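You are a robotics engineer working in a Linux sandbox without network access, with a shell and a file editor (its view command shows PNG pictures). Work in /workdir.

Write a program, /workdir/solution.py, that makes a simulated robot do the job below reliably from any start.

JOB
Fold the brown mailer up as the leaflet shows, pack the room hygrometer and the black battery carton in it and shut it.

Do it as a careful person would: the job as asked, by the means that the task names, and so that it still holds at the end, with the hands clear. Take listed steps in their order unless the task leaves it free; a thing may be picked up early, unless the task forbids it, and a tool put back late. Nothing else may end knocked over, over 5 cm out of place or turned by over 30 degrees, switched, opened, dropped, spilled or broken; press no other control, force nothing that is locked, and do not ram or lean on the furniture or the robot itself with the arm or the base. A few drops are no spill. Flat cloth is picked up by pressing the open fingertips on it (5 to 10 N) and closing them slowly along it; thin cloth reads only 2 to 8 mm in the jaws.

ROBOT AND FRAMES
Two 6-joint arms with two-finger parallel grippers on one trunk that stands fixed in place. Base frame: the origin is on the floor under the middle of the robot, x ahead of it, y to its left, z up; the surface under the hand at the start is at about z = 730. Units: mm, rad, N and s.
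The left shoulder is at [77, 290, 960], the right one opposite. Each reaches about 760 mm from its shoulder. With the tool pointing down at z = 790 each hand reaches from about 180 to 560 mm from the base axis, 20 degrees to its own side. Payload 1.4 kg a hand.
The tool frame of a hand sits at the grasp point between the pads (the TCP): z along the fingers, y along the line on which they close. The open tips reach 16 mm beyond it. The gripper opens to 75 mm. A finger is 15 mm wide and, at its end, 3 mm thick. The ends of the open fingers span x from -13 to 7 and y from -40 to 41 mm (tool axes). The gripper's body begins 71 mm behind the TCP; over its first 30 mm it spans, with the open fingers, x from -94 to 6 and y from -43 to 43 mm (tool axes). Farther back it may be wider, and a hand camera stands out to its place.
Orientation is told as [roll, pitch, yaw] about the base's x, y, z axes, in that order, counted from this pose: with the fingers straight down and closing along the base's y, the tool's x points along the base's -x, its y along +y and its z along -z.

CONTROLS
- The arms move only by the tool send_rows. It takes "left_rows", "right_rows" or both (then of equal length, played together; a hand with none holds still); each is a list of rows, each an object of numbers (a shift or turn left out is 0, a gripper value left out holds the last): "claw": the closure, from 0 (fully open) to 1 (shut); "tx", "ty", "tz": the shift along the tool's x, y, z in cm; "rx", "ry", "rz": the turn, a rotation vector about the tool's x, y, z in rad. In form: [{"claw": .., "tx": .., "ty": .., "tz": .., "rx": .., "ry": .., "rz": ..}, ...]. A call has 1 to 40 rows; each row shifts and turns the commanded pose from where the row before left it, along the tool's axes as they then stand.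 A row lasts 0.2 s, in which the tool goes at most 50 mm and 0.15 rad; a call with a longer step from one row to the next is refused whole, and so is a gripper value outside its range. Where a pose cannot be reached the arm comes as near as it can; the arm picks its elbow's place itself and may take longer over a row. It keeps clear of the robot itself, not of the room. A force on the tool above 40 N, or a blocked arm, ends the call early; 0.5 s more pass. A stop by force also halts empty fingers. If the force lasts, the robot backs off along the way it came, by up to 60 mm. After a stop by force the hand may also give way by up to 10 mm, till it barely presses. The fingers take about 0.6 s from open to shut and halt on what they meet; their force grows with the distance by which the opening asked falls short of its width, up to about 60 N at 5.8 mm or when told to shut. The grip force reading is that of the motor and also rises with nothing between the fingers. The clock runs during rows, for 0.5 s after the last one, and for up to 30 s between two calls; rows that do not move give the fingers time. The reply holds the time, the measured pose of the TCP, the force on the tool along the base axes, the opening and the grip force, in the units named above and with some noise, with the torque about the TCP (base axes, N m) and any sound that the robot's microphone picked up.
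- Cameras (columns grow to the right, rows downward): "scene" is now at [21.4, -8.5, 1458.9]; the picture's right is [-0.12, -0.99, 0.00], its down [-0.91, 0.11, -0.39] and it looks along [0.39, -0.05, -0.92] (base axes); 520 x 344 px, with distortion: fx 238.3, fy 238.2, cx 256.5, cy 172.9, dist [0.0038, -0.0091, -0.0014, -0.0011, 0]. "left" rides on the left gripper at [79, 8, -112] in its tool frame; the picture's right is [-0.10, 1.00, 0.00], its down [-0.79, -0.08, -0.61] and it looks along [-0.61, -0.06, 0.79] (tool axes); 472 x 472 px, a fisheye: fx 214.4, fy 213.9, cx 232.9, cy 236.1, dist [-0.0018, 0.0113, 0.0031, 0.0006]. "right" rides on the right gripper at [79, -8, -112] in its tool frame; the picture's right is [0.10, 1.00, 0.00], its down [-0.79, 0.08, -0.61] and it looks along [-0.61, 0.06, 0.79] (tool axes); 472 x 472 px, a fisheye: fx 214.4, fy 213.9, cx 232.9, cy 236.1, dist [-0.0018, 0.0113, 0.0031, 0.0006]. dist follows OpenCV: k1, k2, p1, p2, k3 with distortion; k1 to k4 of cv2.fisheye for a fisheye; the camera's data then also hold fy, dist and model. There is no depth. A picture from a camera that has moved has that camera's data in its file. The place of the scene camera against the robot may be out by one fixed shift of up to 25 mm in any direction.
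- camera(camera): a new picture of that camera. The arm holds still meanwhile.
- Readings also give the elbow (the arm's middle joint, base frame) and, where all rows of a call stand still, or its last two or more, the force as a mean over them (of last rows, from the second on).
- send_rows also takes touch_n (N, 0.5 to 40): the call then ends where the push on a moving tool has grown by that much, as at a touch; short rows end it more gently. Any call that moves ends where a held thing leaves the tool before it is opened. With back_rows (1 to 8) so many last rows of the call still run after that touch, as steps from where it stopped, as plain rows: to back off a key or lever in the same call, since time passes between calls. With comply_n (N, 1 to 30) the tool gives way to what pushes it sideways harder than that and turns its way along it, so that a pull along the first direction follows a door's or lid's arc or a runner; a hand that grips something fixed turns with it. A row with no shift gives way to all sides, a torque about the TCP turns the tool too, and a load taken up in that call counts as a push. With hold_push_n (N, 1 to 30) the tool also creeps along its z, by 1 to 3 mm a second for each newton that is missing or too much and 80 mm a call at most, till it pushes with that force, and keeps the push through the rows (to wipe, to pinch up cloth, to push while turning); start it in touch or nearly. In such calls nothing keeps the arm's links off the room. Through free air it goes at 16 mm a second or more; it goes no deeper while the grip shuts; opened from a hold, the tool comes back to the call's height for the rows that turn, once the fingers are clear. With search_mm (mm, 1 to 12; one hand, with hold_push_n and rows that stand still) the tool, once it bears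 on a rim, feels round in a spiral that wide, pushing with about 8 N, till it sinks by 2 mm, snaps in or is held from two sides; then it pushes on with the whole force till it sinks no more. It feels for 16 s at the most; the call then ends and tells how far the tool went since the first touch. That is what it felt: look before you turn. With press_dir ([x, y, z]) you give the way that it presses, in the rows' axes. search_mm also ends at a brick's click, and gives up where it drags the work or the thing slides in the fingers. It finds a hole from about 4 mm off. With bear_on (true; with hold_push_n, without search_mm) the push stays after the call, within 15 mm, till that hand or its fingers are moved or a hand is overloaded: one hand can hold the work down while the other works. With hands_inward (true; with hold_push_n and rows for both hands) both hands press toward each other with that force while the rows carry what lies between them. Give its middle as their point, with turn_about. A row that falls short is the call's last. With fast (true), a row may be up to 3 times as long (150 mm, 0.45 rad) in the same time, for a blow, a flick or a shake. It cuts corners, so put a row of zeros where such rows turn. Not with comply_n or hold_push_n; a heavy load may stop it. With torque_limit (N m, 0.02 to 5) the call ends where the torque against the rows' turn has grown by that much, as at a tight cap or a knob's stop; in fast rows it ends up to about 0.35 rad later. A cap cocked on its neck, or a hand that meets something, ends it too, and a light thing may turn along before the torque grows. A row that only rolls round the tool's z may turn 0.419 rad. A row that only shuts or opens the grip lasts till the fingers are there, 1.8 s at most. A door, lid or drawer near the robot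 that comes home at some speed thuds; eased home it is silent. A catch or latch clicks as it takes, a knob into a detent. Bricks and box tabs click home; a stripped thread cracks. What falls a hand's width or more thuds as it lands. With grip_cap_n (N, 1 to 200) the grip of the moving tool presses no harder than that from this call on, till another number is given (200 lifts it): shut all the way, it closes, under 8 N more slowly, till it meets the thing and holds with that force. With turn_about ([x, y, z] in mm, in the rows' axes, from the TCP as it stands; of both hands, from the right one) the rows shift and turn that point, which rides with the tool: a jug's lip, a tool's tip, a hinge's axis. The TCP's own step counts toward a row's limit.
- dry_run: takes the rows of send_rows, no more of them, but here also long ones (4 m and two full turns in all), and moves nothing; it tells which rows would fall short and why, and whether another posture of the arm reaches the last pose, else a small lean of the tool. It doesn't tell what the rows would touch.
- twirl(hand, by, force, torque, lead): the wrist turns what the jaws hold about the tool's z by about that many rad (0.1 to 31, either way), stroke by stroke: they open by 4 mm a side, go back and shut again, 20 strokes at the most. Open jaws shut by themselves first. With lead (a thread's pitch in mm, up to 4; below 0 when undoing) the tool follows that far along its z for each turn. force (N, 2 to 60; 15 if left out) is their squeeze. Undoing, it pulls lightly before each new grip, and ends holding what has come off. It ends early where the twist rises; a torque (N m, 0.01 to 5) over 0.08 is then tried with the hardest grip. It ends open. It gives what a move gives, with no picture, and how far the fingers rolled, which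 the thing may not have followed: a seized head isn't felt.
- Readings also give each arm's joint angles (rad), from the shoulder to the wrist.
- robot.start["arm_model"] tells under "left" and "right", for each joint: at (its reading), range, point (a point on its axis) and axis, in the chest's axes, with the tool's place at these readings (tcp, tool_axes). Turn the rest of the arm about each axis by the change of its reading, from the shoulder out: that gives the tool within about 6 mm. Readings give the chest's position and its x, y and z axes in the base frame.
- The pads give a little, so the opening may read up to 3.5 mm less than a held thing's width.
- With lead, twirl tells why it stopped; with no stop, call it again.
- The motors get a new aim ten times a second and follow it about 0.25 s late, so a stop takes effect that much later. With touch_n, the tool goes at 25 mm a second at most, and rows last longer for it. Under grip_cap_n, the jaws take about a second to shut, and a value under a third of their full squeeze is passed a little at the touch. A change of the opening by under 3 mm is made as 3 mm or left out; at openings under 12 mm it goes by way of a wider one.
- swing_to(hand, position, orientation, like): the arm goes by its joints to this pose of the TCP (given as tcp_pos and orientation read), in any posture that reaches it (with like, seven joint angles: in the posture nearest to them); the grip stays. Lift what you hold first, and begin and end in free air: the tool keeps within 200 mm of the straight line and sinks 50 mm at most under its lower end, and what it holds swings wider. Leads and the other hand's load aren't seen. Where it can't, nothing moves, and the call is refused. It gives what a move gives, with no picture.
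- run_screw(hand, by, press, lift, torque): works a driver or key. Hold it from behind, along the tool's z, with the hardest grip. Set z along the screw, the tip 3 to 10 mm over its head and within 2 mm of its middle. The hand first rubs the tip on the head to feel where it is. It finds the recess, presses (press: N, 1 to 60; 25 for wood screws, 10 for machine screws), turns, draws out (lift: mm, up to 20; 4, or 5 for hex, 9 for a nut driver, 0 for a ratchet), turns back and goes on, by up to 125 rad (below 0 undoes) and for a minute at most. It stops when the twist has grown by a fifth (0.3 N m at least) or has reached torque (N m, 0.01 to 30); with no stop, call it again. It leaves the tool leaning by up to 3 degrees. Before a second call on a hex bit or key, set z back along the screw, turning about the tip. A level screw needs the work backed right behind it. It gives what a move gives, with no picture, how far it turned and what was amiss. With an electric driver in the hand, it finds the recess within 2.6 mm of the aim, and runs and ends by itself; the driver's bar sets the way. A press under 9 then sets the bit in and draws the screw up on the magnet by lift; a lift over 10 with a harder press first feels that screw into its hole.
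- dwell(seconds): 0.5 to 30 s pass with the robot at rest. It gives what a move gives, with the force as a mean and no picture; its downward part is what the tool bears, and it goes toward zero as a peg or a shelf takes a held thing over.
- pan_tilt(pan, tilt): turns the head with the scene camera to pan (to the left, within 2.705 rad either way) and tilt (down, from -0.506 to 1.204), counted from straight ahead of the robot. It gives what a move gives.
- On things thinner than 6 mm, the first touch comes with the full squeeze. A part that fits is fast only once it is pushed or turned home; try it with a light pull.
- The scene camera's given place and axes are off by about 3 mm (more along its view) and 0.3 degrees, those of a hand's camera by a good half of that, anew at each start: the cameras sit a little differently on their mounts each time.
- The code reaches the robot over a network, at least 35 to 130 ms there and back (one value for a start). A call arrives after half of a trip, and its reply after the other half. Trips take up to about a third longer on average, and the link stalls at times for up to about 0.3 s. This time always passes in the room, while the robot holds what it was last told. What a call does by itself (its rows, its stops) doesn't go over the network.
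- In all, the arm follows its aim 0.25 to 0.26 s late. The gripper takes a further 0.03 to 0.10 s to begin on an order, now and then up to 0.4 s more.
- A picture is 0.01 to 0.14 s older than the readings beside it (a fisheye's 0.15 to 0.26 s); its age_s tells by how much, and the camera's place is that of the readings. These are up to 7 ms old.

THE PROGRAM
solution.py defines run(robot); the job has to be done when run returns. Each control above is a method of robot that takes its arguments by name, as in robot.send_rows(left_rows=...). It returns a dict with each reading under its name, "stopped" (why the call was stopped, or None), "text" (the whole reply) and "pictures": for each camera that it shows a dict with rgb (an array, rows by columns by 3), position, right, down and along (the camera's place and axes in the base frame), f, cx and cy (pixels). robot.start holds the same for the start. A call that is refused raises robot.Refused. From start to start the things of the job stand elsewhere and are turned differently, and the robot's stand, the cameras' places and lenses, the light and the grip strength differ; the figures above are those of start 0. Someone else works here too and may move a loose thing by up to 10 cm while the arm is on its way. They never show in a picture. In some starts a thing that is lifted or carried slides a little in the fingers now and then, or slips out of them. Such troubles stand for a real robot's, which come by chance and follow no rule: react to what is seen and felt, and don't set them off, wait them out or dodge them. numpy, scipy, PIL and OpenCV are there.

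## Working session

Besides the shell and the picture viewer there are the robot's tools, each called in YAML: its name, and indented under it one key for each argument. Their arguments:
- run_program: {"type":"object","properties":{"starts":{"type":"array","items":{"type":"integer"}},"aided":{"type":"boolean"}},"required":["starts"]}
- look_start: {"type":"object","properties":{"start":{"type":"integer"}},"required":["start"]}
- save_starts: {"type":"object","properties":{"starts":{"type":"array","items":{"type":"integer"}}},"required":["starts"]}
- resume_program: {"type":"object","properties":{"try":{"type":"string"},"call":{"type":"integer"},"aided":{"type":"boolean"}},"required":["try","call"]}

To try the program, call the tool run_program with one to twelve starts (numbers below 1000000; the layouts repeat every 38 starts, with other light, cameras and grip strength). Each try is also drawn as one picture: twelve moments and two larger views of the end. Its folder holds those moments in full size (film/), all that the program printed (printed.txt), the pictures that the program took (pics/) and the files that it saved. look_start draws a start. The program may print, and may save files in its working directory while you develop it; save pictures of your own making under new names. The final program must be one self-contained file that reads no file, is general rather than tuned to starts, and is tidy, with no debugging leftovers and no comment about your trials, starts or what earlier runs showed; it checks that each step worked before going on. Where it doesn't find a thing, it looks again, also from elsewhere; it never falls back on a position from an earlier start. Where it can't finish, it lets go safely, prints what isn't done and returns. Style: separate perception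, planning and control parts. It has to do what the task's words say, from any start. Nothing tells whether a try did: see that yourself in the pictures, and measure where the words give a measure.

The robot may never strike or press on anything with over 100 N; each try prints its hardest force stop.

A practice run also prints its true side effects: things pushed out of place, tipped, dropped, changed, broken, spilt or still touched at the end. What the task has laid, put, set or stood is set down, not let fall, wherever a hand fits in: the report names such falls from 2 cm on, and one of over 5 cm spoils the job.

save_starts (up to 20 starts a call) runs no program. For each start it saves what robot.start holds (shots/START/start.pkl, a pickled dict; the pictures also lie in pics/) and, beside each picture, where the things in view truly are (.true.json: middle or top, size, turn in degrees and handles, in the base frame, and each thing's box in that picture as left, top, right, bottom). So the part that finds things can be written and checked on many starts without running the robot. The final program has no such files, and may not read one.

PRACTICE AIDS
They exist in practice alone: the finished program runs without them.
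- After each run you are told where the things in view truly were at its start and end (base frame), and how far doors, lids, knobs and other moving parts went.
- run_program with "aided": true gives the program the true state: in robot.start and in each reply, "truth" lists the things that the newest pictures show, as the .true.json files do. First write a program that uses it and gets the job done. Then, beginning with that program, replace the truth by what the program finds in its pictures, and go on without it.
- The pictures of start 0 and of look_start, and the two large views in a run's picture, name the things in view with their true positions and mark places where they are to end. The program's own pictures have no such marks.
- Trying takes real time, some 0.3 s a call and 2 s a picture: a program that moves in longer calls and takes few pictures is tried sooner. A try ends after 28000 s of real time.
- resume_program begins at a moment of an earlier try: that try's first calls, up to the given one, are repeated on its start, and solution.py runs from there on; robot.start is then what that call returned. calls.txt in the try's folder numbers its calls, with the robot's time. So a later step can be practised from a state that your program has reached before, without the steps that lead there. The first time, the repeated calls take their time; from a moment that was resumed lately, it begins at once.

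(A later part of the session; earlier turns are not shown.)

```bash
cd /workdir; cat src/d_plan.py
```

```text
from c_find import *

# ============================================================================================
# Planning: hand poses in the box frame, and where on the table the box should lie
# ============================================================================================

OPEN = 75.0
UPRIGHT = 88.0
PINCH_U, FRONT_LEVER = 84.0, 50.0
TIP = vec(1, 0, 16)
NO_FORCE = np.zeros(3)
TRUNK_X, TRUNK_Z = 156.0, (798.0, 857.0)
HAND_BALLS = np.array([(x, side * y, z, radius) for side in (-1, 1) for x, y, z, radius in (
    (0, 37, 1, 18), (0, 46, -27, 17), (-29, 36, -30, 25), (-87, 54, -63, 18), (-56, 43, -57, 29), (0, 52, -58, 21),
    (-81, 33, -94, 12))] + [(96, 2, -122, 14), (93, 20, -102, 4), (84, 2, -137, 11), (94, 20, -126, 12),
                            (-44, 0, -141, 36), (-44, 0, -175, 34)], float)


class Key:
    """A keyframe: the tool's point `tip` at p with these axes, pushing with `force`, the jaws at `gap`.
    What is left out stays. The way there is straight, or by the joints with swing."""

    def __init__(self, p=None, axes=None, force=None, gap=None, tip=None, rows=None, pace=20, swing=False):
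        self.p, self.axes, self.force, self.gap, self.tip = p, axes, force, gap, tip
        self.rows, self.pace, self.swing = rows, pace, swing


def hover(p, axes, tip=TIP):
    """A pose in free air with the jaws open."""
    return Key(p, axes, NO_FORCE, OPEN, tip, swing=True)


def at(hand, u, v, z):
    """A point on this hand's side of the box."""
    return vec(-SIDE[hand] * u, v, z)


def sided(hand, yaw, out=0.0, lean_v=0.0):
    """Like tool, mirrored for the left hand; out leans the hand away from the middle of the box."""
    return tool(-SIDE[hand] * yaw, SIDE[hand] * out, lean_v)


def finger(axes, gap, toward, x=5):
    """The end of the finger that lies toward a direction, as a point of the tool."""
    return vec(x, np.sign(axes[:, 1] @ toward) * gap / 2, 16)


def turned(p, axes, pivot, rotation, force=None):
    return Key(pivot + rotation @ (p - pivot), rotation @ axes, force)


def push_on(name, folds, angle, u, v):
    """The point behind a panel at this fold angle where a fingertip pushes it, and the push's way."""
    folds = {**folds, name: angle}
    return on_panel(name, folds, u, v, -4.5), panel_frames(folds)[0][INDEX[name]][:, 2]


def front_point(u, height, angle, off=0.0):
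    return on_panel("F", {"F": angle}, u, -HALF_WIDTH - height, off)


def pinch_axes(hand, lean, out=30):
    """The jaws across the front wall's free edge, leaning toward the lid."""
    return about(-X, lean) @ sided(hand, 90, out)


def front_grip(hand, v=-HALF_WIDTH, z=28):
    return Key(at(hand, 72, v, z), sided(hand, 90, 28), tip=TIP)


def pin_key(hand):
    return Key(at(hand, 90, 92, CARD), sided(hand, 90, 20), tip=TIP)


def front_push_key(hand, angle, force=0.0):
    """The near fingertip of the open jaws behind the front wall, at the end pushing mostly down."""
    axes, way = sided(hand, 90, 26), about(-X, angle + 12) @ UP
    return Key(front_point(-68 * SIDE[hand], FRONT_LEVER, angle, -CARD / 2), axes, force * way, OPEN, finger(axes, OPEN, -Y, 6), rows=3)


def front_ear_key(hand, folds, angle, force=0.0, height=22):
    p, way = push_on(hand[0] + "fe", folds, angle, *at(hand, EAR_U + 45, -HALF_WIDTH - height, 0)[:2])
    return Key(p, sided(hand, np.interp(angle, (0, 180), (-55, 90)), 22), force * way, tip=TIP)


def back_ear_key(hand, folds, angle, force=0.0):
    p, way = push_on(hand[0] + "be", folds, angle, *at(hand, EAR_U + 40, HALF_WIDTH + 25, 0)[:2])
    return Key(p, sided(hand, 0, np.interp(angle, (90, 170), (48, 25)), np.interp(angle, (60, 150), (18, 0))), force * way, tip=TIP)


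def back_ear_grip(hand, folds, lean):
    p = on_panel(hand[0] + "be", folds, *at(hand, EAR_U + 42, HALF_WIDTH + 24, 0)[:2])
    return Key(p, sided(hand, 0, -3, lean), tip=vec(-2, 0, 6))


def side_view(hand):
    """A pose from which the hand's camera looks along the front and the back wall."""
    return hover(at(hand, 160, -20, 120), sided(hand, 90, 28))


def wall_grip(hand, v=-8.0, z=14.0):
    return Key(at(hand, 104.5, v, z), sided(hand, 0, 0, 21), tip=TIP)


def side_wall(hand, *angles):
    """The three creases of a side wall at these angles."""
    return dict(zip((hand[0] + part for part in "oti"), angles))


def rolled_folds(hand, angle, rest=(0, 0, 0)):
    """A side wall when its inner wall has turned by this angle; no crease goes back behind its rest."""
    outer, top = np.interp(angle, (0, 50, 104), (0, 36, 90)), np.interp(angle, (0, 50, 104, 195, 270), (0, 7, 7, 95, 90))
    return side_wall(hand, *np.maximum((outer, top, angle - outer - top), rest))


def roll_key(hand, angle, rest=(0, 0, 0)):
    """The inner finger rolls the side wall over the ears; in the end the outer finger backs it."""
    folds, name = rolled_folds(hand, angle, rest), hand[0] + "i"
    p, way = on_panel(name, folds, *at(hand, 226, -8, 0)[:2], -1.4), panel_frames(folds)[0][INDEX[name]][:, 2]
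    angle = sum(folds.values())
    gap, out = np.interp(angle, (50, 110, 150), (0, 64, OPEN)), 45
    if angle >= 170 and folds[hand[0] + "o"] > 80:
        span = at(hand, 110, -8, 18) - p
        gap, out = min(OPEN, norm(span)), deg(np.arctan2(-span[2], abs(span[0]))) * np.interp(angle, (235, 265), (1, 0))
    force = np.interp(angle, (0, 100, 125, 180, 240), (1, 2, 4, 5, 0))
    return Key(p, sided(hand, 0, out, 21), force * way, gap, vec(0, -SIDE[hand] * gap / 2, 16), rows=3)


def set_down_key(hand, out, z, length=70):
    """The hand over the place in the box for an item of this length."""
    return Key(at(hand, 76 - length / 2, -7, z), sided(hand, 90, out, 6), tip=TIP)


def lid_grip(hand, folds):
    return Key(on_panel("L", folds, *at(hand, 62, 241, 0)[:2]), sided(hand, 90, 45), tip=TIP)


def wing_key(hand, folds, angle, force=0.0):
    name, spot = hand[0] + "w", at(hand, WING_U + 42, 214, 0)[:2]
    p, way = push_on(name, folds, angle, *spot)[0], push_on(name, folds, angle - 10, *spot)[1]
    axes = sided(hand, np.interp(angle, (0, 60, 170), (70, 60, 0)), np.interp(angle, (0, 90, 170), (45, 40, 15)),
                 np.interp(angle, (60, 160), (0, 48)))
    return Key(p, axes, force * way, tip=TIP)


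def wing_angle(hand, folds, p):
    """The angle of a wing that a fingertip at p backs."""
    turns, shifts = panel_frames(folds)
    u, _, inward = turns[INDEX["L"]].T @ (p - shifts[INDEX["L"]])
    return wrapped(deg(np.arctan2(inward, -SIDE[hand] * u - WING_U)) - 90) + 96


def wing_grip(hand, folds):
    """The jaws on the low rim of a folded wing, where they are clear of the tuck flap."""
    name = hand[0] + "w"
    return Key(on_panel(name, {**folds, name: 90}, *at(hand, WING_U + 32, 172, 0)[:2]), sided(hand, 0, 0, 70), tip=TIP)


def wing_hover(hand, folds, aside=0):
    key = wing_grip(hand, folds)
    return hover(key.p - 44 * key.axes[:, 2] + at(hand, aside, 0, 12), key.axes)


def tuck_point(lid, tuck, u, out, off=-CARD / 2):
    """A point on the tuck flap, so far out from its crease; the lid's angle counts from upright."""
    return on_panel("T", {"B": 90, "L": lid, "T": tuck}, u, HALF_WIDTH + WALL + LID + out, off)


def crease_key(hand, lid, tuck, gap=0.0):
    """The tuck flap in the jaws, turned about its crease."""
    p = tuck_point(lid, tuck, -60 * SIDE[hand], 30, 0)
    return Key(p, about(X, lid + tuck) @ sided(hand, 90, 48), gap=gap, tip=vec(5, 0, 16))


def wedge_key(hand, lid, tuck, lean, slack=0.0, force=0.0):
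    """One fingertip on the tuck flap; the other is `slack` behind the lid."""
    upright, p = sided(hand, 90, np.interp(lid, (20, 70), (45, 25))), tuck_point(lid, tuck, 0, 40)
    across, behind = about(X, lean) @ Y, about(X, lid) @ Y
    gap = min(OPEN, (tuck_point(lid, 0, 0, 0) - p) @ behind / (across @ behind) + slack)
    return Key(p, about(X, lean) @ upright, -force * UP, gap, finger(upright, gap, -Y), rows=2)


def outline_points(names, step=15):
    """Points along the outlines of these panels as they lie flat."""
    outlines = [np.array(PANELS[name][1], float) for name in names]
    return np.concatenate([np.linspace(a, b, int(norm(b - a) / step) + 2)
                           for outline in outlines for a, b in zip(outline, np.roll(outline, 1, 0))])


BLANK = outline_points(NAMES)
SIDE_WALLS = outline_points(["base", "lo", "li", "ro", "ri"])
BOX_AND_WINGS = np.r_[outline_points(["base"]), [(-152, HALF_WIDTH), (152, HALF_WIDTH)]]


def hand_balls(hand, tcp, axes):
    return tcp + HAND_BALLS[:, :3] @ (axes * vec(1, SIDE[hand], 1)).T, HAND_BALLS[:, 3]


def trunk_gap(hand, tcp, axes):
    """How much nearer to the trunk the robot would let its hand come, and the way away from it."""
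    centres, radii = hand_balls(hand, tcp, axes)
    away = (centres - np.clip(centres, (0, 0, TRUNK_Z[0]), (TRUNK_X, 0, TRUNK_Z[1]))) * vec(1, 0, 1)
    depth = np.minimum(TRUNK_X - centres[:, 0], TRUNK_Z[1] - centres[:, 2]) * ~away.any(1)
    gaps = norm(away, axis=1) - depth - radii
    return gaps.min(), unit(away[gaps.argmin()] + 1e-3 * X)


def ease(belief, place, hand, key):
    """How far a pose is from the arm's limits and from the trunk, in mm, with the box at this place."""
    box = about(UP, place[2])
    axes = box @ key.axes
    tcp = vec(*place[:2], TABLE_Z) + box @ key.p - axes @ key.tip
    q = solve_joints(hand, tcp, axes)
    q = None if q is None else belief.joints_for(hand, tcp, axes, q)
    if q is None:
        return -100.0
    return min(200 * joint_margin(q, belief.limits(hand)), trunk_gap(hand, *chain(hand, q)[:2])[0])


class Needs:
    """What a step asks of the box's place: poses within easy reach, room around the footprint
    and the wrists, and the table under the points that are pressed on."""

    def __init__(self, poses, footprint, pressed, room=20.0, skew=45):
        self.poses, self.footprint, self.pressed, self.room = poses, footprint, np.array(pressed, float), room
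        self.yaws = range(-90 - skew, -89 + skew, 5)
        self.wrists = np.array([(key.p - key.axes @ (key.tip + WRIST))[:2] for _, key in poses])

    def table_cost(self, table, place, least_room=-np.inf):
        room = max(table.room(placed(self.footprint, place)).min(), least_room)
        overhang = table.edge + 12 - placed(self.pressed, place)[:, 0].min()
        crowding = 115 - table.room(placed(self.wrists, place), tall=True).min()
        return 12 * max(0, 1 - room / self.room) + 1.5 * max(0, 4 - room) + 2 * max(0, overhang) + max(0, crowding)

    def reach_cost(self, belief, place):
        least = min(ease(belief, place, hand, key) for hand, key in self.poses)
        return 0.6 * max(0, 30 - least) + 3 * max(0, 10 - least)

    def cost_here(self, table, belief):
        """The flat blank fits where it lies already, however tightly."""
        least_room = 12 if self.footprint is BLANK else -np.inf
        return self.table_cost(table, belief.place, least_room) + self.reach_cost(belief, belief.place)

    def best_place(self, table, belief):
        """The cost and the place (x, y, yaw) of the best choice; near and square places are preferred."""
        here, choices = belief.place, []
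        for place in (vec(x, y, yaw) for x in range(280, 450, 10) for y in range(-140, 141, 20) for yaw in self.yaws):
            effort = 0.02 * norm(place[:2] - here[:2]) + 0.04 * abs(wrapped(place[2] - here[2])) + 0.1 * abs(place[2] + 90)
            choices.append((effort + self.table_cost(table, place), place))
        best = np.inf, here
        for cost, place in sorted(choices, key=lambda choice: choice[0]):
            if cost >= best[0]:
                break
            best = min(best, (cost + self.reach_cost(belief, place), place), key=lambda choice: choice[0])
        return best


def strokes_toward(table, here, goal, most):
    """The cheapest ends for one drag that turns the blank by so many degrees at most, with their costs."""
    spin = wrapped(goal[2] - here[2])
    share = min(1, most / max(abs(spin), 1))
    end = here + share * vec(*(goal - here)[:2], spin)

    def cost(shift):
        rooms = [table.room(placed(BLANK, here + t * (end + shift - here))).min() for t in (0.25, 0.5, 0.75, 1)]
        return 0.05 * norm(shift) + sum(max(0, 15 - room) for room in rooms) + (share < 1) * (4 + 0.15 * (45 - most))

    shifts = [vec(x, y, 0) for x in range(-60, 61, 20) for y in range(-80, 81, 20)] if share < 1 else [np.zeros(3)]
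    return sorted(((cost(shift), end + shift) for shift in shifts), key=lambda stroke: stroke[0])[:8]


class Nook:
    """A corner in the flat blank's rim: a fingertip's spot on the table, the way in, and the degrees
    by which a push may stray from that way."""

    def __init__(self, u, v, way, stray):
        self.spot, self.way, self.stray = vec(u, v, 0), unit(vec(*way, 0)), stray

    def miss(self, other):
        return max(0, deg(np.arccos(self.way @ unit(other.spot - self.spot))) - self.stray + 10)


NOOKS = [Nook(0, -128, (0, 1), 45)] + [nook for s in (-1, 1) for nook in (
    Nook(174 * s, -70, (-s, 1), 45), Nook(174 * s, 70, (-s, -1), 45), Nook(128 * s, 137, (-s, -0.35), 70),
    Nook(101 * s, 258, (-s, -0.7), 35))]


def drag_grips(belief, table, end):
    """For each hand a nook and its axes, so that the two can take the blank between them to the end place.
    Fingers that point away from the robot would dig in as they go."""
    places = belief.place, end
    square = about(UP, -90 - places[0][2] - wrapped(end[2] - places[0][2]) / 2)

    def option(hand, nook):
        spots, choices = np.array([placed(nook.spot[:2] - 10 * nook.way[:2], place) for place in places]), []
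        for lean in (-10, -2, 6, 14):
            axes = square @ sided(hand, 45, 4, lean)
            least = min(ease(belief, place, hand, Key(nook.spot + z * UP, axes, tip=TIP)) for place in places for z in (0, 70))
            merit = min(least, table.room(spots).min(), spots[:, 0].min() - table.edge, 30) - 0.5 * (lean + 10)
            choices.append((merit, nook, axes, spots))
        return max(choices, key=lambda choice: choice[0])

    def merit(left, right):
        apart = (left[3] - right[3])[:, 1].min() - 190
        return min(left[0], right[0], apart / 2) - 0.5 * max(left[1].miss(right[1]), right[1].miss(left[1]))

    nooks = [nook for nook in NOOKS if nook.spot[1] > 0 or belief.folds["F"] < 5]
    lefts, rights = ([option(hand, nook) for nook in nooks] for hand in SIDE)
    pair = max(((left, right) for left in lefts for right in rights if left[1] is not right[1]), key=lambda pair: merit(*pair))
    return merit(*pair), {hand: choice[1:3] for hand, choice in zip(SIDE, pair)}


def next_drag(belief, table, goal):
    """The grips and the end place of the next drag toward a goal: a long one if the hands are at ease in it."""
    strokes = [stroke for most in (45, 30, 15) for stroke in strokes_toward(table, belief.place, goal, most)]
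    best = np.inf, None, None
    for cost, end in sorted(strokes, key=lambda stroke: stroke[0]):
        if cost < best[0]:
            merit, grips = drag_grips(belief, table, end)
            best = min(best, (cost + 0.5 * max(0, 20 - merit), grips, end), key=lambda choice: choice[0])
    return best[1:]


def slide_keys(belief, place, p, axes, push=NO_FORCE, friction=0.0):
    """Takes a hand along with the box to a place, keeping up its push and overcoming its friction."""
    shift, spin = belief.axes.T @ vec(*(place - belief.place)[:2], 0), wrapped(place[2] - belief.place[2])
    shares = np.linspace(0, 1, int(max(norm(shift) / 10, abs(spin) / 3)) + 2)
    turns = [about(UP, spin * share) for share in shares]
    path = [rotation @ p + shift * share for rotation, share in zip(turns, shares)]
    return [Key(b, rotation @ axes, rotation @ push + friction * unit(b - a), rows=1)
            for rotation, a, b in zip(turns[1:], path, path[1:])]


BASE_CORNERS = [(u, v) for u in (-HALF_LENGTH, HALF_LENGTH) for v in (-HALF_WIDTH, HALF_WIDTH)]
EARS_IN = dict(lfe=90, rfe=90, lbe=90, rbe=90)


def pinch_needs(hand):
    start, end = pinch_axes(hand, -4), pinch_axes(hand, 36)
    poses = [Key(at(hand, PINCH_U, -140, z), start, tip=finger(start, OPEN, -Y, 6)) for z in (0, 30)]
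    poses += [Key(front_point(PINCH_U * -SIDE[hand], 51, 130), end, tip=TIP), front_grip(hand, -92, 60)]
    return Needs([(hand, key) for key in poses], BLANK, [at(hand, PINCH_U, -144, 0)[:2]])


def ear_needs(hand):
    poses = [(OTHER[hand], front_grip(OTHER[hand], -76, 60)), (hand, front_ear_key(hand, {"F": 90}, -24)),
             (hand, hover(at(hand, 198, HALF_WIDTH + 25, 20), back_ear_key(hand, {}, 25).axes)), (hand, back_ear_key(hand, {}, 168))]
    return Needs(poses, BLANK, BASE_CORNERS)


def raise_needs():
    poses = []
    for hand in SIDE:
        grip = back_ear_grip(hand, EARS_IN, 4)
        raised = turned(grip.p, grip.axes, HALF_WIDTH * Y, about(X, 42))
        poses += [(hand, grip), (hand, Key(raised.p, raised.axes, tip=grip.tip))]
    return Needs(poses, BLANK, BASE_CORNERS)


def roll_needs():
    poses = [(hand, key) for hand in SIDE for key in (wall_grip(hand), *(roll_key(hand, a) for a in (20, 120, 200)))]
    return Needs(poses, np.r_[SIDE_WALLS, [(-90, 220), (90, 220)]], BASE_CORNERS, skew=10)


def shut_needs():
    folds = {"B": 90}
    poses = [(hand, key) for hand in SIDE for key in (
        wall_grip(hand), set_down_key(hand, 10, 100), lid_grip(hand, folds), wing_key(hand, folds, -25), wing_key(hand, folds, 170))]
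    poses += [("left", wing_hover("left", folds)), ("right", crease_key("right", 2, 76)),
              ("right", wedge_key("right", 0, 30, 0, OPEN)), ("right", wedge_key("right", 75, 120, 49))]
    return Needs(poses, BOX_AND_WINGS, BASE_CORNERS, room=80.0, skew=10)


def grasp_axes(hand, yaw, out):
    return about(UP, yaw + 90 * SIDE[hand]) @ sided(hand, 90, out)


def grasp_choice(belief, hand, item, spot):
    """For an item at spot (u, v, yaw): the tool's turn against it, its outward lean and the width gripped."""
    choices = []
    for spin in (0, 90, 180, 270):
        width = item.size[spin % 180 // 90]
        for out in (10, 0, 20, 30) if width < OPEN - 12 else ():
            axes = grasp_axes(hand, spot[2] + spin, out)
            keys = [Key(vec(*spot[:2], z), axes, tip=TIP) for z in (0, 70)]
            least = min(ease(belief, belief.place, hand, key) for key in keys)
            centres, radii = hand_balls(hand, keys[0].p - axes @ TIP, axes)
            room = (norm(centres[:, None, :2] - BOX_AND_WINGS[-2:], axis=2) - radii[:, None]).min()
            choices.append((min(least, 40) + min(room, 25) - 0.4 * abs(out - 10) - 0.8 * width, spin, out, width))
    return max(choices)[1:]


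def lies_inside(item, spot):
    """Whether an item at spot (u, v, yaw) lies in the box, clear of where the wings and the tuck flap go."""
    return bool((np.abs(item.corners(spot) - vec(0, 6)) < vec(92, 64)).all())
```

```bash
cd /workdir; cat src/e_control.py; cat src/a_geometry.py
```

```text
from d_plan import *

# ============================================================================================
# Control: keyframes in the box frame, played on soft joints
# ============================================================================================

JOINT_STIFFNESS = vec(78, 75, 75, 15, 13, 10)
PARKED = {hand: vec(270, 480 * side, 970) for hand, side in SIDE.items()}


class Trouble(Exception):
    """A step did not go as planned."""


def joint_play(points):
    """The dead band of each joint; the shoulder's grows with the lever of the arm's weight."""
    return vec(0.003, 0.003 + norm((points[4] - points[1])[:2]) / 22000, 0.012, 0.011, 0.010, 0.010)


class Arm:
    """What one arm has been told. Its command leads the wanted joint angles by the bend that the
    wanted force causes and by the friction's dead band, and it keeps off the trunk."""

    def __init__(self, hand, reply):
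        self.hand, self.gap, self.tip = hand, OPEN, TIP
        self.restart(*read_pose(reply, hand))

    def restart(self, p, axes):
        self.command = p, axes
        self.q = self.wanted = self.loaded = solve_joints(self.hand, p, axes)
        self.drift, self.bias, self.force = np.zeros(6), np.zeros(6), NO_FORCE

    def lead(self, q, force, tip):
        p, axes, points, joints = chain(self.hand, q)
        loaded = q + self.bias + np.cross(joints, p + axes @ tip - points) @ force / 1000 / JOINT_STIFFNESS
        self.drift = np.clip(self.drift + (loaded - self.loaded) / 0.002, -1, 1)
        self.wanted, self.loaded, self.force, self.tip = q, loaded, force, tip
        p, axes = chain(self.hand, np.clip(loaded + self.drift * joint_play(points), JOINT_LOW + 0.01, JOINT_HIGH - 0.01))[:2]
        for _ in range(3):
            gap, away = trunk_gap(self.hand, p, axes)
            p = p + away * max(0, 3 - gap)
        return p, axes

    def rows_needed(self, p, axes):
        return max(norm(p - self.command[0]) / 49, norm(rotvec_of(self.command[1].T @ axes)) / 0.147)

    def rows_to(self, p, axes, gap, count):
        start, start_axes = self.command
        spin, rows = rotvec_of(start_axes.T @ axes) / count, []
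        for k in range(count):
            shift = (start_axes @ turn(spin * k)).T @ (p - start) / count / 10
            rows.append(dict(zip(("tx", "ty", "tz", "rx", "ry", "rz", "claw"), map(float, [*shift, *spin, np.clip(1 - gap / OPEN, 0, 1)]))))
        self.command, self.gap = (p, axes), gap
        return rows


class Rig:
    """The robot, with what is believed about it and about the box."""

    def __init__(self, robot):
        self.robot, self.reply, self.belief = robot, robot.start, Belief()
        self.arms = {hand: Arm(hand, robot.start) for hand in SIDE}
        self.clicks, self.strength, self.overview, self.first_seen = 0, 0.0, None, None
        self.laden = None

    def in_box(self, hand, q, tip):
        p, axes = self.belief.true_pose(hand, q)
        return self.belief.axes.T @ (p + axes @ tip - self.belief.origin), self.belief.axes.T @ axes

    def where(self, hand, tip=None):
        arm = self.arms[hand]
        return self.in_box(hand, arm.q, arm.tip if tip is None else tip)

    def aim(self, hand, tip=None):
        arm = self.arms[hand]
        return self.in_box(hand, arm.wanted, arm.tip if tip is None else tip)

    def gap(self, hand):
        return self.reply[hand + "_finger_gap"]

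    def height(self, hand):
        return self.reply[hand + "_tcp_pos"][2]

    def squeeze(self, hand):
        return self.reply[hand + "_finger_force"]

    def force(self, hand):
        """The force that the hand has been told to push with."""
        return self.belief.axes.T @ self.arms[hand].force

    def torque(self, hand):
        return self.belief.axes.T @ self.reply[hand + "_wrist_torque"]

    def joints(self, hand, p, axes, tip=TIP):
        axes = self.belief.axes @ axes
        return self.belief.joints_for(hand, self.belief.origin + self.belief.axes @ p - axes @ tip, axes,
                                      self.arms[hand].wanted)

    def joints_near(self, hand, p, axes, tip, q):
        """Joint angles within the limits and off the trunk that bring the tip to p, with the tool a little tilted."""
        def miss(q):
            there, turned_axes = self.in_box(hand, q, tip)
            crowding = max(0, 5 - trunk_gap(hand, *chain(hand, q)[:2])[0])
            return np.r_[there - p, 30 * rotvec_of(axes.T @ turned_axes), crowding]

        low, high = self.belief.limits(hand) + vec(0.02, -0.02)[:, None]
        best = least_squares(miss, np.clip(q, low, high), bounds=(low, high), max_nfev=25)
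        if norm(best.fun[:3]) > 4 or norm(best.fun[3:6]) > 30 * rad(20):
            raise Trouble(f"the {hand} hand cannot reach far enough")
        return best.x

    def reaches(self, hand, key, margin=0.04):
        tip = self.arms[hand].tip if key.tip is None else key.tip
        return bool(joint_margin(self.joints(hand, key.p, key.axes, tip), self.belief.limits(hand)) > margin)

    def plan(self, hand, keys):
        """One state of the arm for each row: joints, force, tip and gap."""
        arm, states = self.arms[hand], []
        q, force, tip, gap = arm.wanted, arm.force, arm.tip, arm.gap

        def reach(p, axes):
            joints = self.joints(hand, p, axes, tip)
            if joint_margin(joints, self.belief.limits(hand)) > 0.02 and trunk_gap(hand, *chain(hand, joints)[:2])[0] > 0:
                return joints
            return self.joints_near(hand, p, axes, tip, q if joints is None else joints)

        for key in keys:
            tip = tip if key.tip is None else vec(*key.tip)
            p, axes = self.in_box(hand, q, tip)
            shift = np.zeros(3) if key.p is None else vec(*key.p) - p
            spin = np.zeros(3) if key.axes is None else rotvec_of(axes.T @ key.axes)
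            push = np.zeros(3) if key.force is None else self.belief.axes @ vec(*key.force) - force
            widen = 0 if key.gap is None else key.gap - gap
            stride = reach(p + shift, axes @ turn(spin)) - q
            count = key.rows or int(np.ceil(max(0.1, norm(shift) / (35 if key.swing else key.pace), norm(spin) / 0.12,
                                                norm(push) / 5, np.abs(stride).max() / 0.12)))
            for t in np.arange(1, count + 1) / count:
                joints = q + stride * t if key.swing else reach(p + shift * t, axes @ turn(spin * t))
                states.append((joints, force + push * t, tip, gap + widen * t))
            q, force, gap = q + stride, force + push, gap + widen
        return states

    def play(self, keys, rest=1, carrying=False, **options):
        """Plays keyframes for one or both hands, then rests for some rows. Card that slides in the
        jaws ends a call early, and so does a jolt. Unless something is being carried, the rest is then
        played on; after a stop by force only once, and only if the hands are still on their way."""
        plans = {hand: self.plan(hand, keys[hand]) for hand in keys}
        swinging = [hand for hand in keys if any(key.swing for key in keys[hand])]
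        for hand in swinging:
            self.arms[hand].bias, self.belief.residue[hand] = np.zeros(6), np.zeros(6)
        k, length, least, jolts = 0, max(map(len, plans.values())) + rest, 1, int(not swinging)
        while k < length:
            rows, played = {hand: [] for hand in plans}, []
            while k < length and len(played) < 32:
                states = {hand: plan[min(k, len(plan) - 1)] for hand, plan in plans.items()}
                goals = {hand: self.arms[hand].lead(*states[hand][:3]) for hand in plans}
                count = int(np.ceil(max(least, *(self.arms[hand].rows_needed(*goals[hand]) for hand in plans))))
                for hand in plans:
                    rows[hand] += self.arms[hand].rows_to(*goals[hand], states[hand][3], count)
                k, least = k + 1, 1
                played += [k] * count
            stop = self.send(rows, options)
            if not stop:
                continue
            for hand, arm in self.arms.items():
                if hand in keys or self.reply["stopped"]:
                    arm.command = read_pose(self.reply, hand)
            row = re.search(r"row (\d+)", stop)
            k = min(played[min(int(row[1]), len(played)) - 1] if row else k, length - 1)
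            astray = max(norm(chain(hand, plan[min(k, len(plan) - 1)][0])[0] - self.arms[hand].command[0])
                         for hand, plan in plans.items())
            slid = "left the tool" in stop
            if carrying or not (slid or row and jolts and astray < 20):
                for hand in keys:
                    self.arms[hand].restart(*read_pose(self.reply, hand))
                raise Trouble(stop)
            least, jolts, options = 4, jolts - (not slid), {}
            plans = {hand: plans.get(hand) or self.plan(hand, [Key()]) for hand in SIDE}

    def send(self, rows, options):
        """Returns why the rows were cut short, if they were."""
        self.read(self.robot.send_rows(**{hand + "_rows": rows[hand] for hand in rows}, **options))
        return self.reply["stopped"] or ("a pose was out of reach" if "out of reach" in self.reply["text"] else None)

    def read(self, reply):
        self.reply = reply
        self.clicks += len(re.findall(r"heard:.*click", reply["text"]))
        self.strength = max(self.strength, *map(self.squeeze, SIDE))
        for hand, arm in self.arms.items():
            q = solve_joints(hand, *read_pose(reply, hand))
            arm.q = arm.wanted if q is None else q

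    def move(self, hand, *keys, **options):
        self.play({hand: keys}, **options)

    def trim(self, hand, *keys, **options):
        """Moves on from rest in free air, making up for what the arm now lags."""
        arm = self.arms[hand]
        arm.bias = arm.bias + 0.7 * np.clip(arm.wanted - arm.q, -0.02, 0.02)
        self.move(hand, *(keys or [Key()]), **options)

    def follow(self, hand, key, **options):
        """Like trim, under load: it also makes up for what the load bends the arm."""
        arm = self.arms[hand]
        arm.bias = np.clip(arm.bias + 0.8 * (arm.wanted - arm.q), -0.16, 0.16)
        self.move(hand, key, **options)

    def park(self, *hands):
        """Swings hands out to the sides, where they hide nothing and are in nobody's way."""
        box, keys = self.belief.axes, {}
        for hand in hands:
            p, axes = self.aim(hand, TIP)
            aside = Key(at(hand, 250, min(p[1], -10), max(p[2], 110)), axes, tip=TIP)
            keys[hand] = [hover(box.T @ (PARKED[hand] - self.belief.origin), box.T @ TOOL_DOWN)]
            if self.belief.folds["B"] > 30 and abs(p[0]) < 250 and self.reaches(hand, aside):
                keys[hand].insert(0, aside)
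        self.play(keys)

    def home(self, hand):
        """Parks a hand by the robot's own swing, which also tells where its command stands."""
        self.read(self.robot.swing_to(hand=hand, position=PARKED[hand].tolist(), orientation=[0, 0, 0]))
        self.arms[hand].restart(*(read_pose(self.reply, hand) if self.reply["stopped"] else (PARKED[hand], TOOL_DOWN)))

    def picture(self, name):
        return self.robot.camera(camera=name)["pictures"][name]

    def view(self, name, picture):
        if name not in SIDE:
            return View(picture)
        tcp, axes = read_pose(self.reply, name)
        mount = self.belief.mount
        if mount[name] is None and self.gap(name) > OPEN - 0.6:
            mount[name] = mount_offset(picture, tcp, axes)
        return View(picture, tcp, 0.0 if mount[name] is None else axes @ mount[name])

    def look(self, name, guesses=({},), picture=None, places=None):
        """Updates the belief from a picture, trying each guess at the folds and at the box's place."""
        view = self.view(name, picture or self.picture(name))
        q = self.arms[name].q if name in SIDE else None
        noise = 0.3 if q is None else 1 + norm(self.arms[name].force) / 10
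        return self.belief.update(name, view, q, noise, guesses, places or [self.belief.place])

    def see(self, hand, guesses=({},)):
        """Looks with a hand's camera; where the box is not as believed, searches ever farther."""
        picture = self.picture(hand)
        fit = self.look(hand, guesses, picture)
        if not fit:
            self.belief.disturb(12, 4)
            fit = self.look(hand, guesses, picture)
        if not fit:
            afar = self.search(guesses)
            fit = self.look(hand, guesses, picture) or afar
        return fit

    def search(self, guesses=({},)):
        """Finds the box again with the scene camera."""
        picture, here = self.picture("scene"), self.belief.place
        self.belief.disturb(20, 7)
        around = [here + vec(x, y, yaw) for x in range(-100, 101, 50) for y in range(-100, 101, 50) for yaw in (-15, 0, 15)]
        fit = self.look("scene", guesses, picture) or self.look("scene", guesses[:1], picture, around)
        if not fit:
            raise Trouble("the mailer was not found")
        return fit

    def approach(self, hand, key, *before, guesses=({},)):
        """Swings to a pose in free air and looks from there; follows the box if it has been moved."""
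        for _ in range(3):
            self.move(hand, *before, key)
            self.see(hand, guesses)
            if norm(self.where(hand)[0] - key.p) < 20:
                return
            before = ()

    def top_view(self, name, picture, corner, cell, shape):
        if name in SIDE:
            view, error = self.view(name, picture), self.belief.arm_error(name, self.arms[name].q)
        else:
            view, error = View(picture), self.belief.mean[self.belief.ERROR[name]]
        return TopView(view.placed(vec(0, 0, 0, *error)), view.rgb, corner, cell, shape)

    def table(self):
        return Table(self.top_view("scene", self.overview, *WHOLE_TABLE), *self.first_seen)
"""Folds the brown mailer, packs the hygrometer and the battery carton in it and shuts it.

Lengths are in mm and fold angles in degrees. The box frame lies on the table under the middle of
the mailer's bottom: u to the right, v toward the lid, z up.
"""
import re
from contextlib import suppress

import cv2
import numpy as np
from scipy.ndimage import gaussian_filter1d, maximum_filter1d
from scipy.optimize import least_squares
from scipy.spatial.transform import Rotation

# ============================================================================================
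# Geometry: rotations, the arms, the mailer
# ============================================================================================

rad, deg, norm = np.radians, np.degrees, np.linalg.norm


def vec(*values):
    return np.array(values, float)


def turn(rotvec):
    return cv2.Rodrigues(np.array(rotvec, float))[0]


def rotvec_of(matrix):
    return Rotation.from_matrix(matrix).as_rotvec()


def about(axis, angle):
    """The rotation by an angle in degrees."""
    return turn(np.array(axis, float) * rad(angle))


def wrapped(angle, period=360):
    return (angle + period / 2) % period - period / 2


X, Y, UP = np.eye(3)
TABLE_Z = 730.0
SIDE = {"left": 1.0, "right": -1.0}
OTHER = {"left": "right", "right": "left"}
TOOL_DOWN = np.diag([-1.0, 1.0, -1.0])
TOOL_IN_WRIST = np.array([[0, 0, 1.0], [0, 1, 0], [-1, 0, 0]])
WRIST = vec(44, 0, 166.3)
JOINT_LOW = vec(-2.583, -1.536, 0.42, -1.536, 0.035, -2.059)
JOINT_HIGH = vec(3.019, 2.059, 3.054, 1.536, 3.107, 2.059)
UPPER_ARM, FOREARM, FOREARM_KINK = 264.0, np.hypot(244.9, 60), np.arctan2(60, 244.9)


def shoulder(hand):
    return vec(60, 300 * SIDE[hand], 960)


def chain(hand, q):
    """TCP, tool axes, and a point and the axis of each joint."""
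    s = SIDE[hand]
    r1 = turn(-s * q[0] * UP)
    r2 = r1 @ turn(q[1] * Y)
    r3 = r2 @ turn((q[2] - np.pi / 2) * Y)
    r4 = r3 @ turn(q[3] * Y)
    r5 = r4 @ turn(s * (q[4] - np.pi / 2) * UP)
    r6 = r5 @ turn(-s * q[5] * X)
    links = [shoulder(hand), 20 * r1[:, 0], UPPER_ARM * r2[:, 2], r3 @ [244.9, 0, 60], 74 * r4[:, 0], np.zeros(3)]
    points = np.cumsum(links, axis=0)
    axes = np.array([-s * UP, r1[:, 1], r1[:, 1], r1[:, 1], s * r4[:, 2], -s * r5[:, 0]])
    return points[-1] + r6 @ TOOL_IN_WRIST @ WRIST, r6 @ TOOL_IN_WRIST, points, axes


def solve_joints(hand, p, axes):
    """The joint angles for a TCP pose, None if it is too far or too near."""
    s = SIDE[hand]
    wrist = p - axes @ WRIST - shoulder(hand)
    bearing = np.arctan2(wrist[1], wrist[0])
    r1 = turn(bearing * UP)
    along, wrist = r1.T @ axes[:, 2], r1.T @ wrist
    pitch = (np.arctan2(-along[2], along[0]) + np.pi / 2) % (2 * np.pi) - np.pi / 2
    yaw = np.arcsin(np.clip(along[1], -1, 1))
    out, rise = wrist[0] - 20 - 74 * np.cos(pitch), wrist[2] + 74 * np.sin(pitch)
    span = np.hypot(out, rise)
    at_shoulder = (UPPER_ARM**2 + span**2 - FOREARM**2) / (2 * UPPER_ARM * span)
    at_elbow = (UPPER_ARM**2 + FOREARM**2 - span**2) / (2 * UPPER_ARM * FOREARM)
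    if max(abs(at_shoulder), abs(at_elbow)) > 1:
        return None
    q2 = np.pi / 2 - np.arctan2(rise, out) - np.arccos(at_shoulder)
    q3 = np.pi - np.arccos(at_elbow) + FOREARM_KINK
    roll = (r1 @ turn(pitch * Y) @ turn(yaw * UP)).T @ axes @ TOOL_IN_WRIST.T
    return vec(-s * bearing, q2, q3, pitch - q2 - q3 + np.pi / 2, np.pi / 2 + s * yaw,
               -s * np.arctan2(roll[2, 1], roll[1, 1]))


def joint_margin(q, limits=(JOINT_LOW, JOINT_HIGH)):
    """How far the joints are from their limits, in rad; 200 mm of reach left in the elbow count as 1."""
    if q is None:
        return -1.0
    bends = vec(JOINT_LOW[2], q[2]) - FOREARM_KINK
    stretched, span = np.sqrt(UPPER_ARM**2 + FOREARM**2 + 2 * UPPER_ARM * FOREARM * np.cos(bends))
    return min((q - limits[0]).min(), (limits[1] - q).min(), (stretched - span) / 200)


def read_pose(reply, hand):
    axes = Rotation.from_euler("xyz", reply[hand + "_orientation"]).as_matrix() @ TOOL_DOWN
    return vec(*reply[hand + "_tcp_pos"]), axes


def tool(yaw=0.0, lean_u=0.0, lean_v=0.0):
    """Tool axes in the box frame. At yaw 0 the camera is in front and the jaws close along u;
    the leans are the degrees by which the fingers point toward +u and +v."""
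    return turn(rad(vec(lean_v, -lean_u, 0))) @ about(UP, yaw) @ np.array([[0, -1, 0], [-1, 0, 0], [0, 0, -1.0]])


CARD = 2.8
HALF_LENGTH, HALF_WIDTH, WALL, LID = 108.3, 66.5, 63.0, 129.6
EAR_U, WING_U = 104.9, 97.1


def die_line():
    """name -> (parent, outline on the flat blank). An outline runs anticlockwise and its panel
    hangs on the line from its last point to its first. F, B: front and back wall; L: lid; T: tuck
    flap; after l or r: fe, be: ears; o, t, i: outer wall, wall top, inner wall; w: lid wing."""
    panels = {
        "base": (None, [(-108.3, -66.5), (108.3, -66.5), (108.3, 66.5), (-108.3, 66.5)]),
        "F": ("base", [(-104.9, -66.5), (-104.9, -129.6), (-11, -129.6), (0, -119), (11, -129.6),
                       (104.9, -129.6), (104.9, -66.5)]),
        "B": ("base", [(104.9, 66.5), (104.9, 129.4), (-104.9, 129.4), (-104.9, 66.5)]),
        "L": ("B", [(97.1, 129.4), (97.1, 259), (-97.1, 259), (-97.1, 129.4)]),
        "T": ("L", [(93, 259), (93, 294), (87, 309), (72, 315), (-72, 315), (-87, 309), (-93, 294), (-93, 259)]),
    }
    ear = [(104.9, 70), (165, 70), (168, 72), (168, 111), (143, 125), (104.9, 127.5)]
    right = {
        "be": ("B", ear),
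        "fe": ("F", [(u, -v) for u, v in ear[::-1]]),
        "o": ("base", [(108.3, -67.8), (171.3, -67.8), (171.3, 67.8), (108.3, 67.8)]),
        "t": ("o", [(171.3, -64), (178.1, -64), (178.1, 64), (171.3, 64)]),
        "i": ("t", [(178.1, -64), (240, -62), (240, 62), (178.1, 64)]),
        "w": ("L", [(97.1, 131.5), (112, 136), (126, 146), (138, 160), (147, 177), (152, 195), (152, 233),
                    (97.1, 252)]),
    }
    for side, sign in (("r", 1), ("l", -1)):
        for name, (parent, outline) in right.items():
            mirrored = [(sign * u, v) for u, v in outline][::sign]
            panels[side + name] = (parent if parent in panels else side + parent, mirrored)
    return panels


PANELS = die_line()
NAMES = list(PANELS)
INDEX = {name: i for i, name in enumerate(NAMES)}
FOLDS = NAMES[1:]


def panel_frames(folds):
    """Rotation and shift of each panel from the flat blank's middle plane into the box frame."""
    turns, shifts = [np.eye(3)], [UP * CARD / 2]
    for name in FOLDS:
        parent, outline = PANELS[name]
        a, b, k = vec(*outline[-1], 0), vec(*outline[0], 0), INDEX[parent]
        fold = about((b - a) / norm(b - a), folds.get(name, 0.0))
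        turns.append(turns[k] @ fold)
        shifts.append(shifts[k] + turns[k] @ (a - fold @ a))
    return np.array(turns), np.array(shifts)


def on_panel(name, folds, u, v, off=0.0):
    """Where a point of the flat blank lies once folded; off is toward the inside of the box."""
    turns, shifts = panel_frames(folds)
    return turns[INDEX[name]] @ vec(u, v, off) + shifts[INDEX[name]]
```

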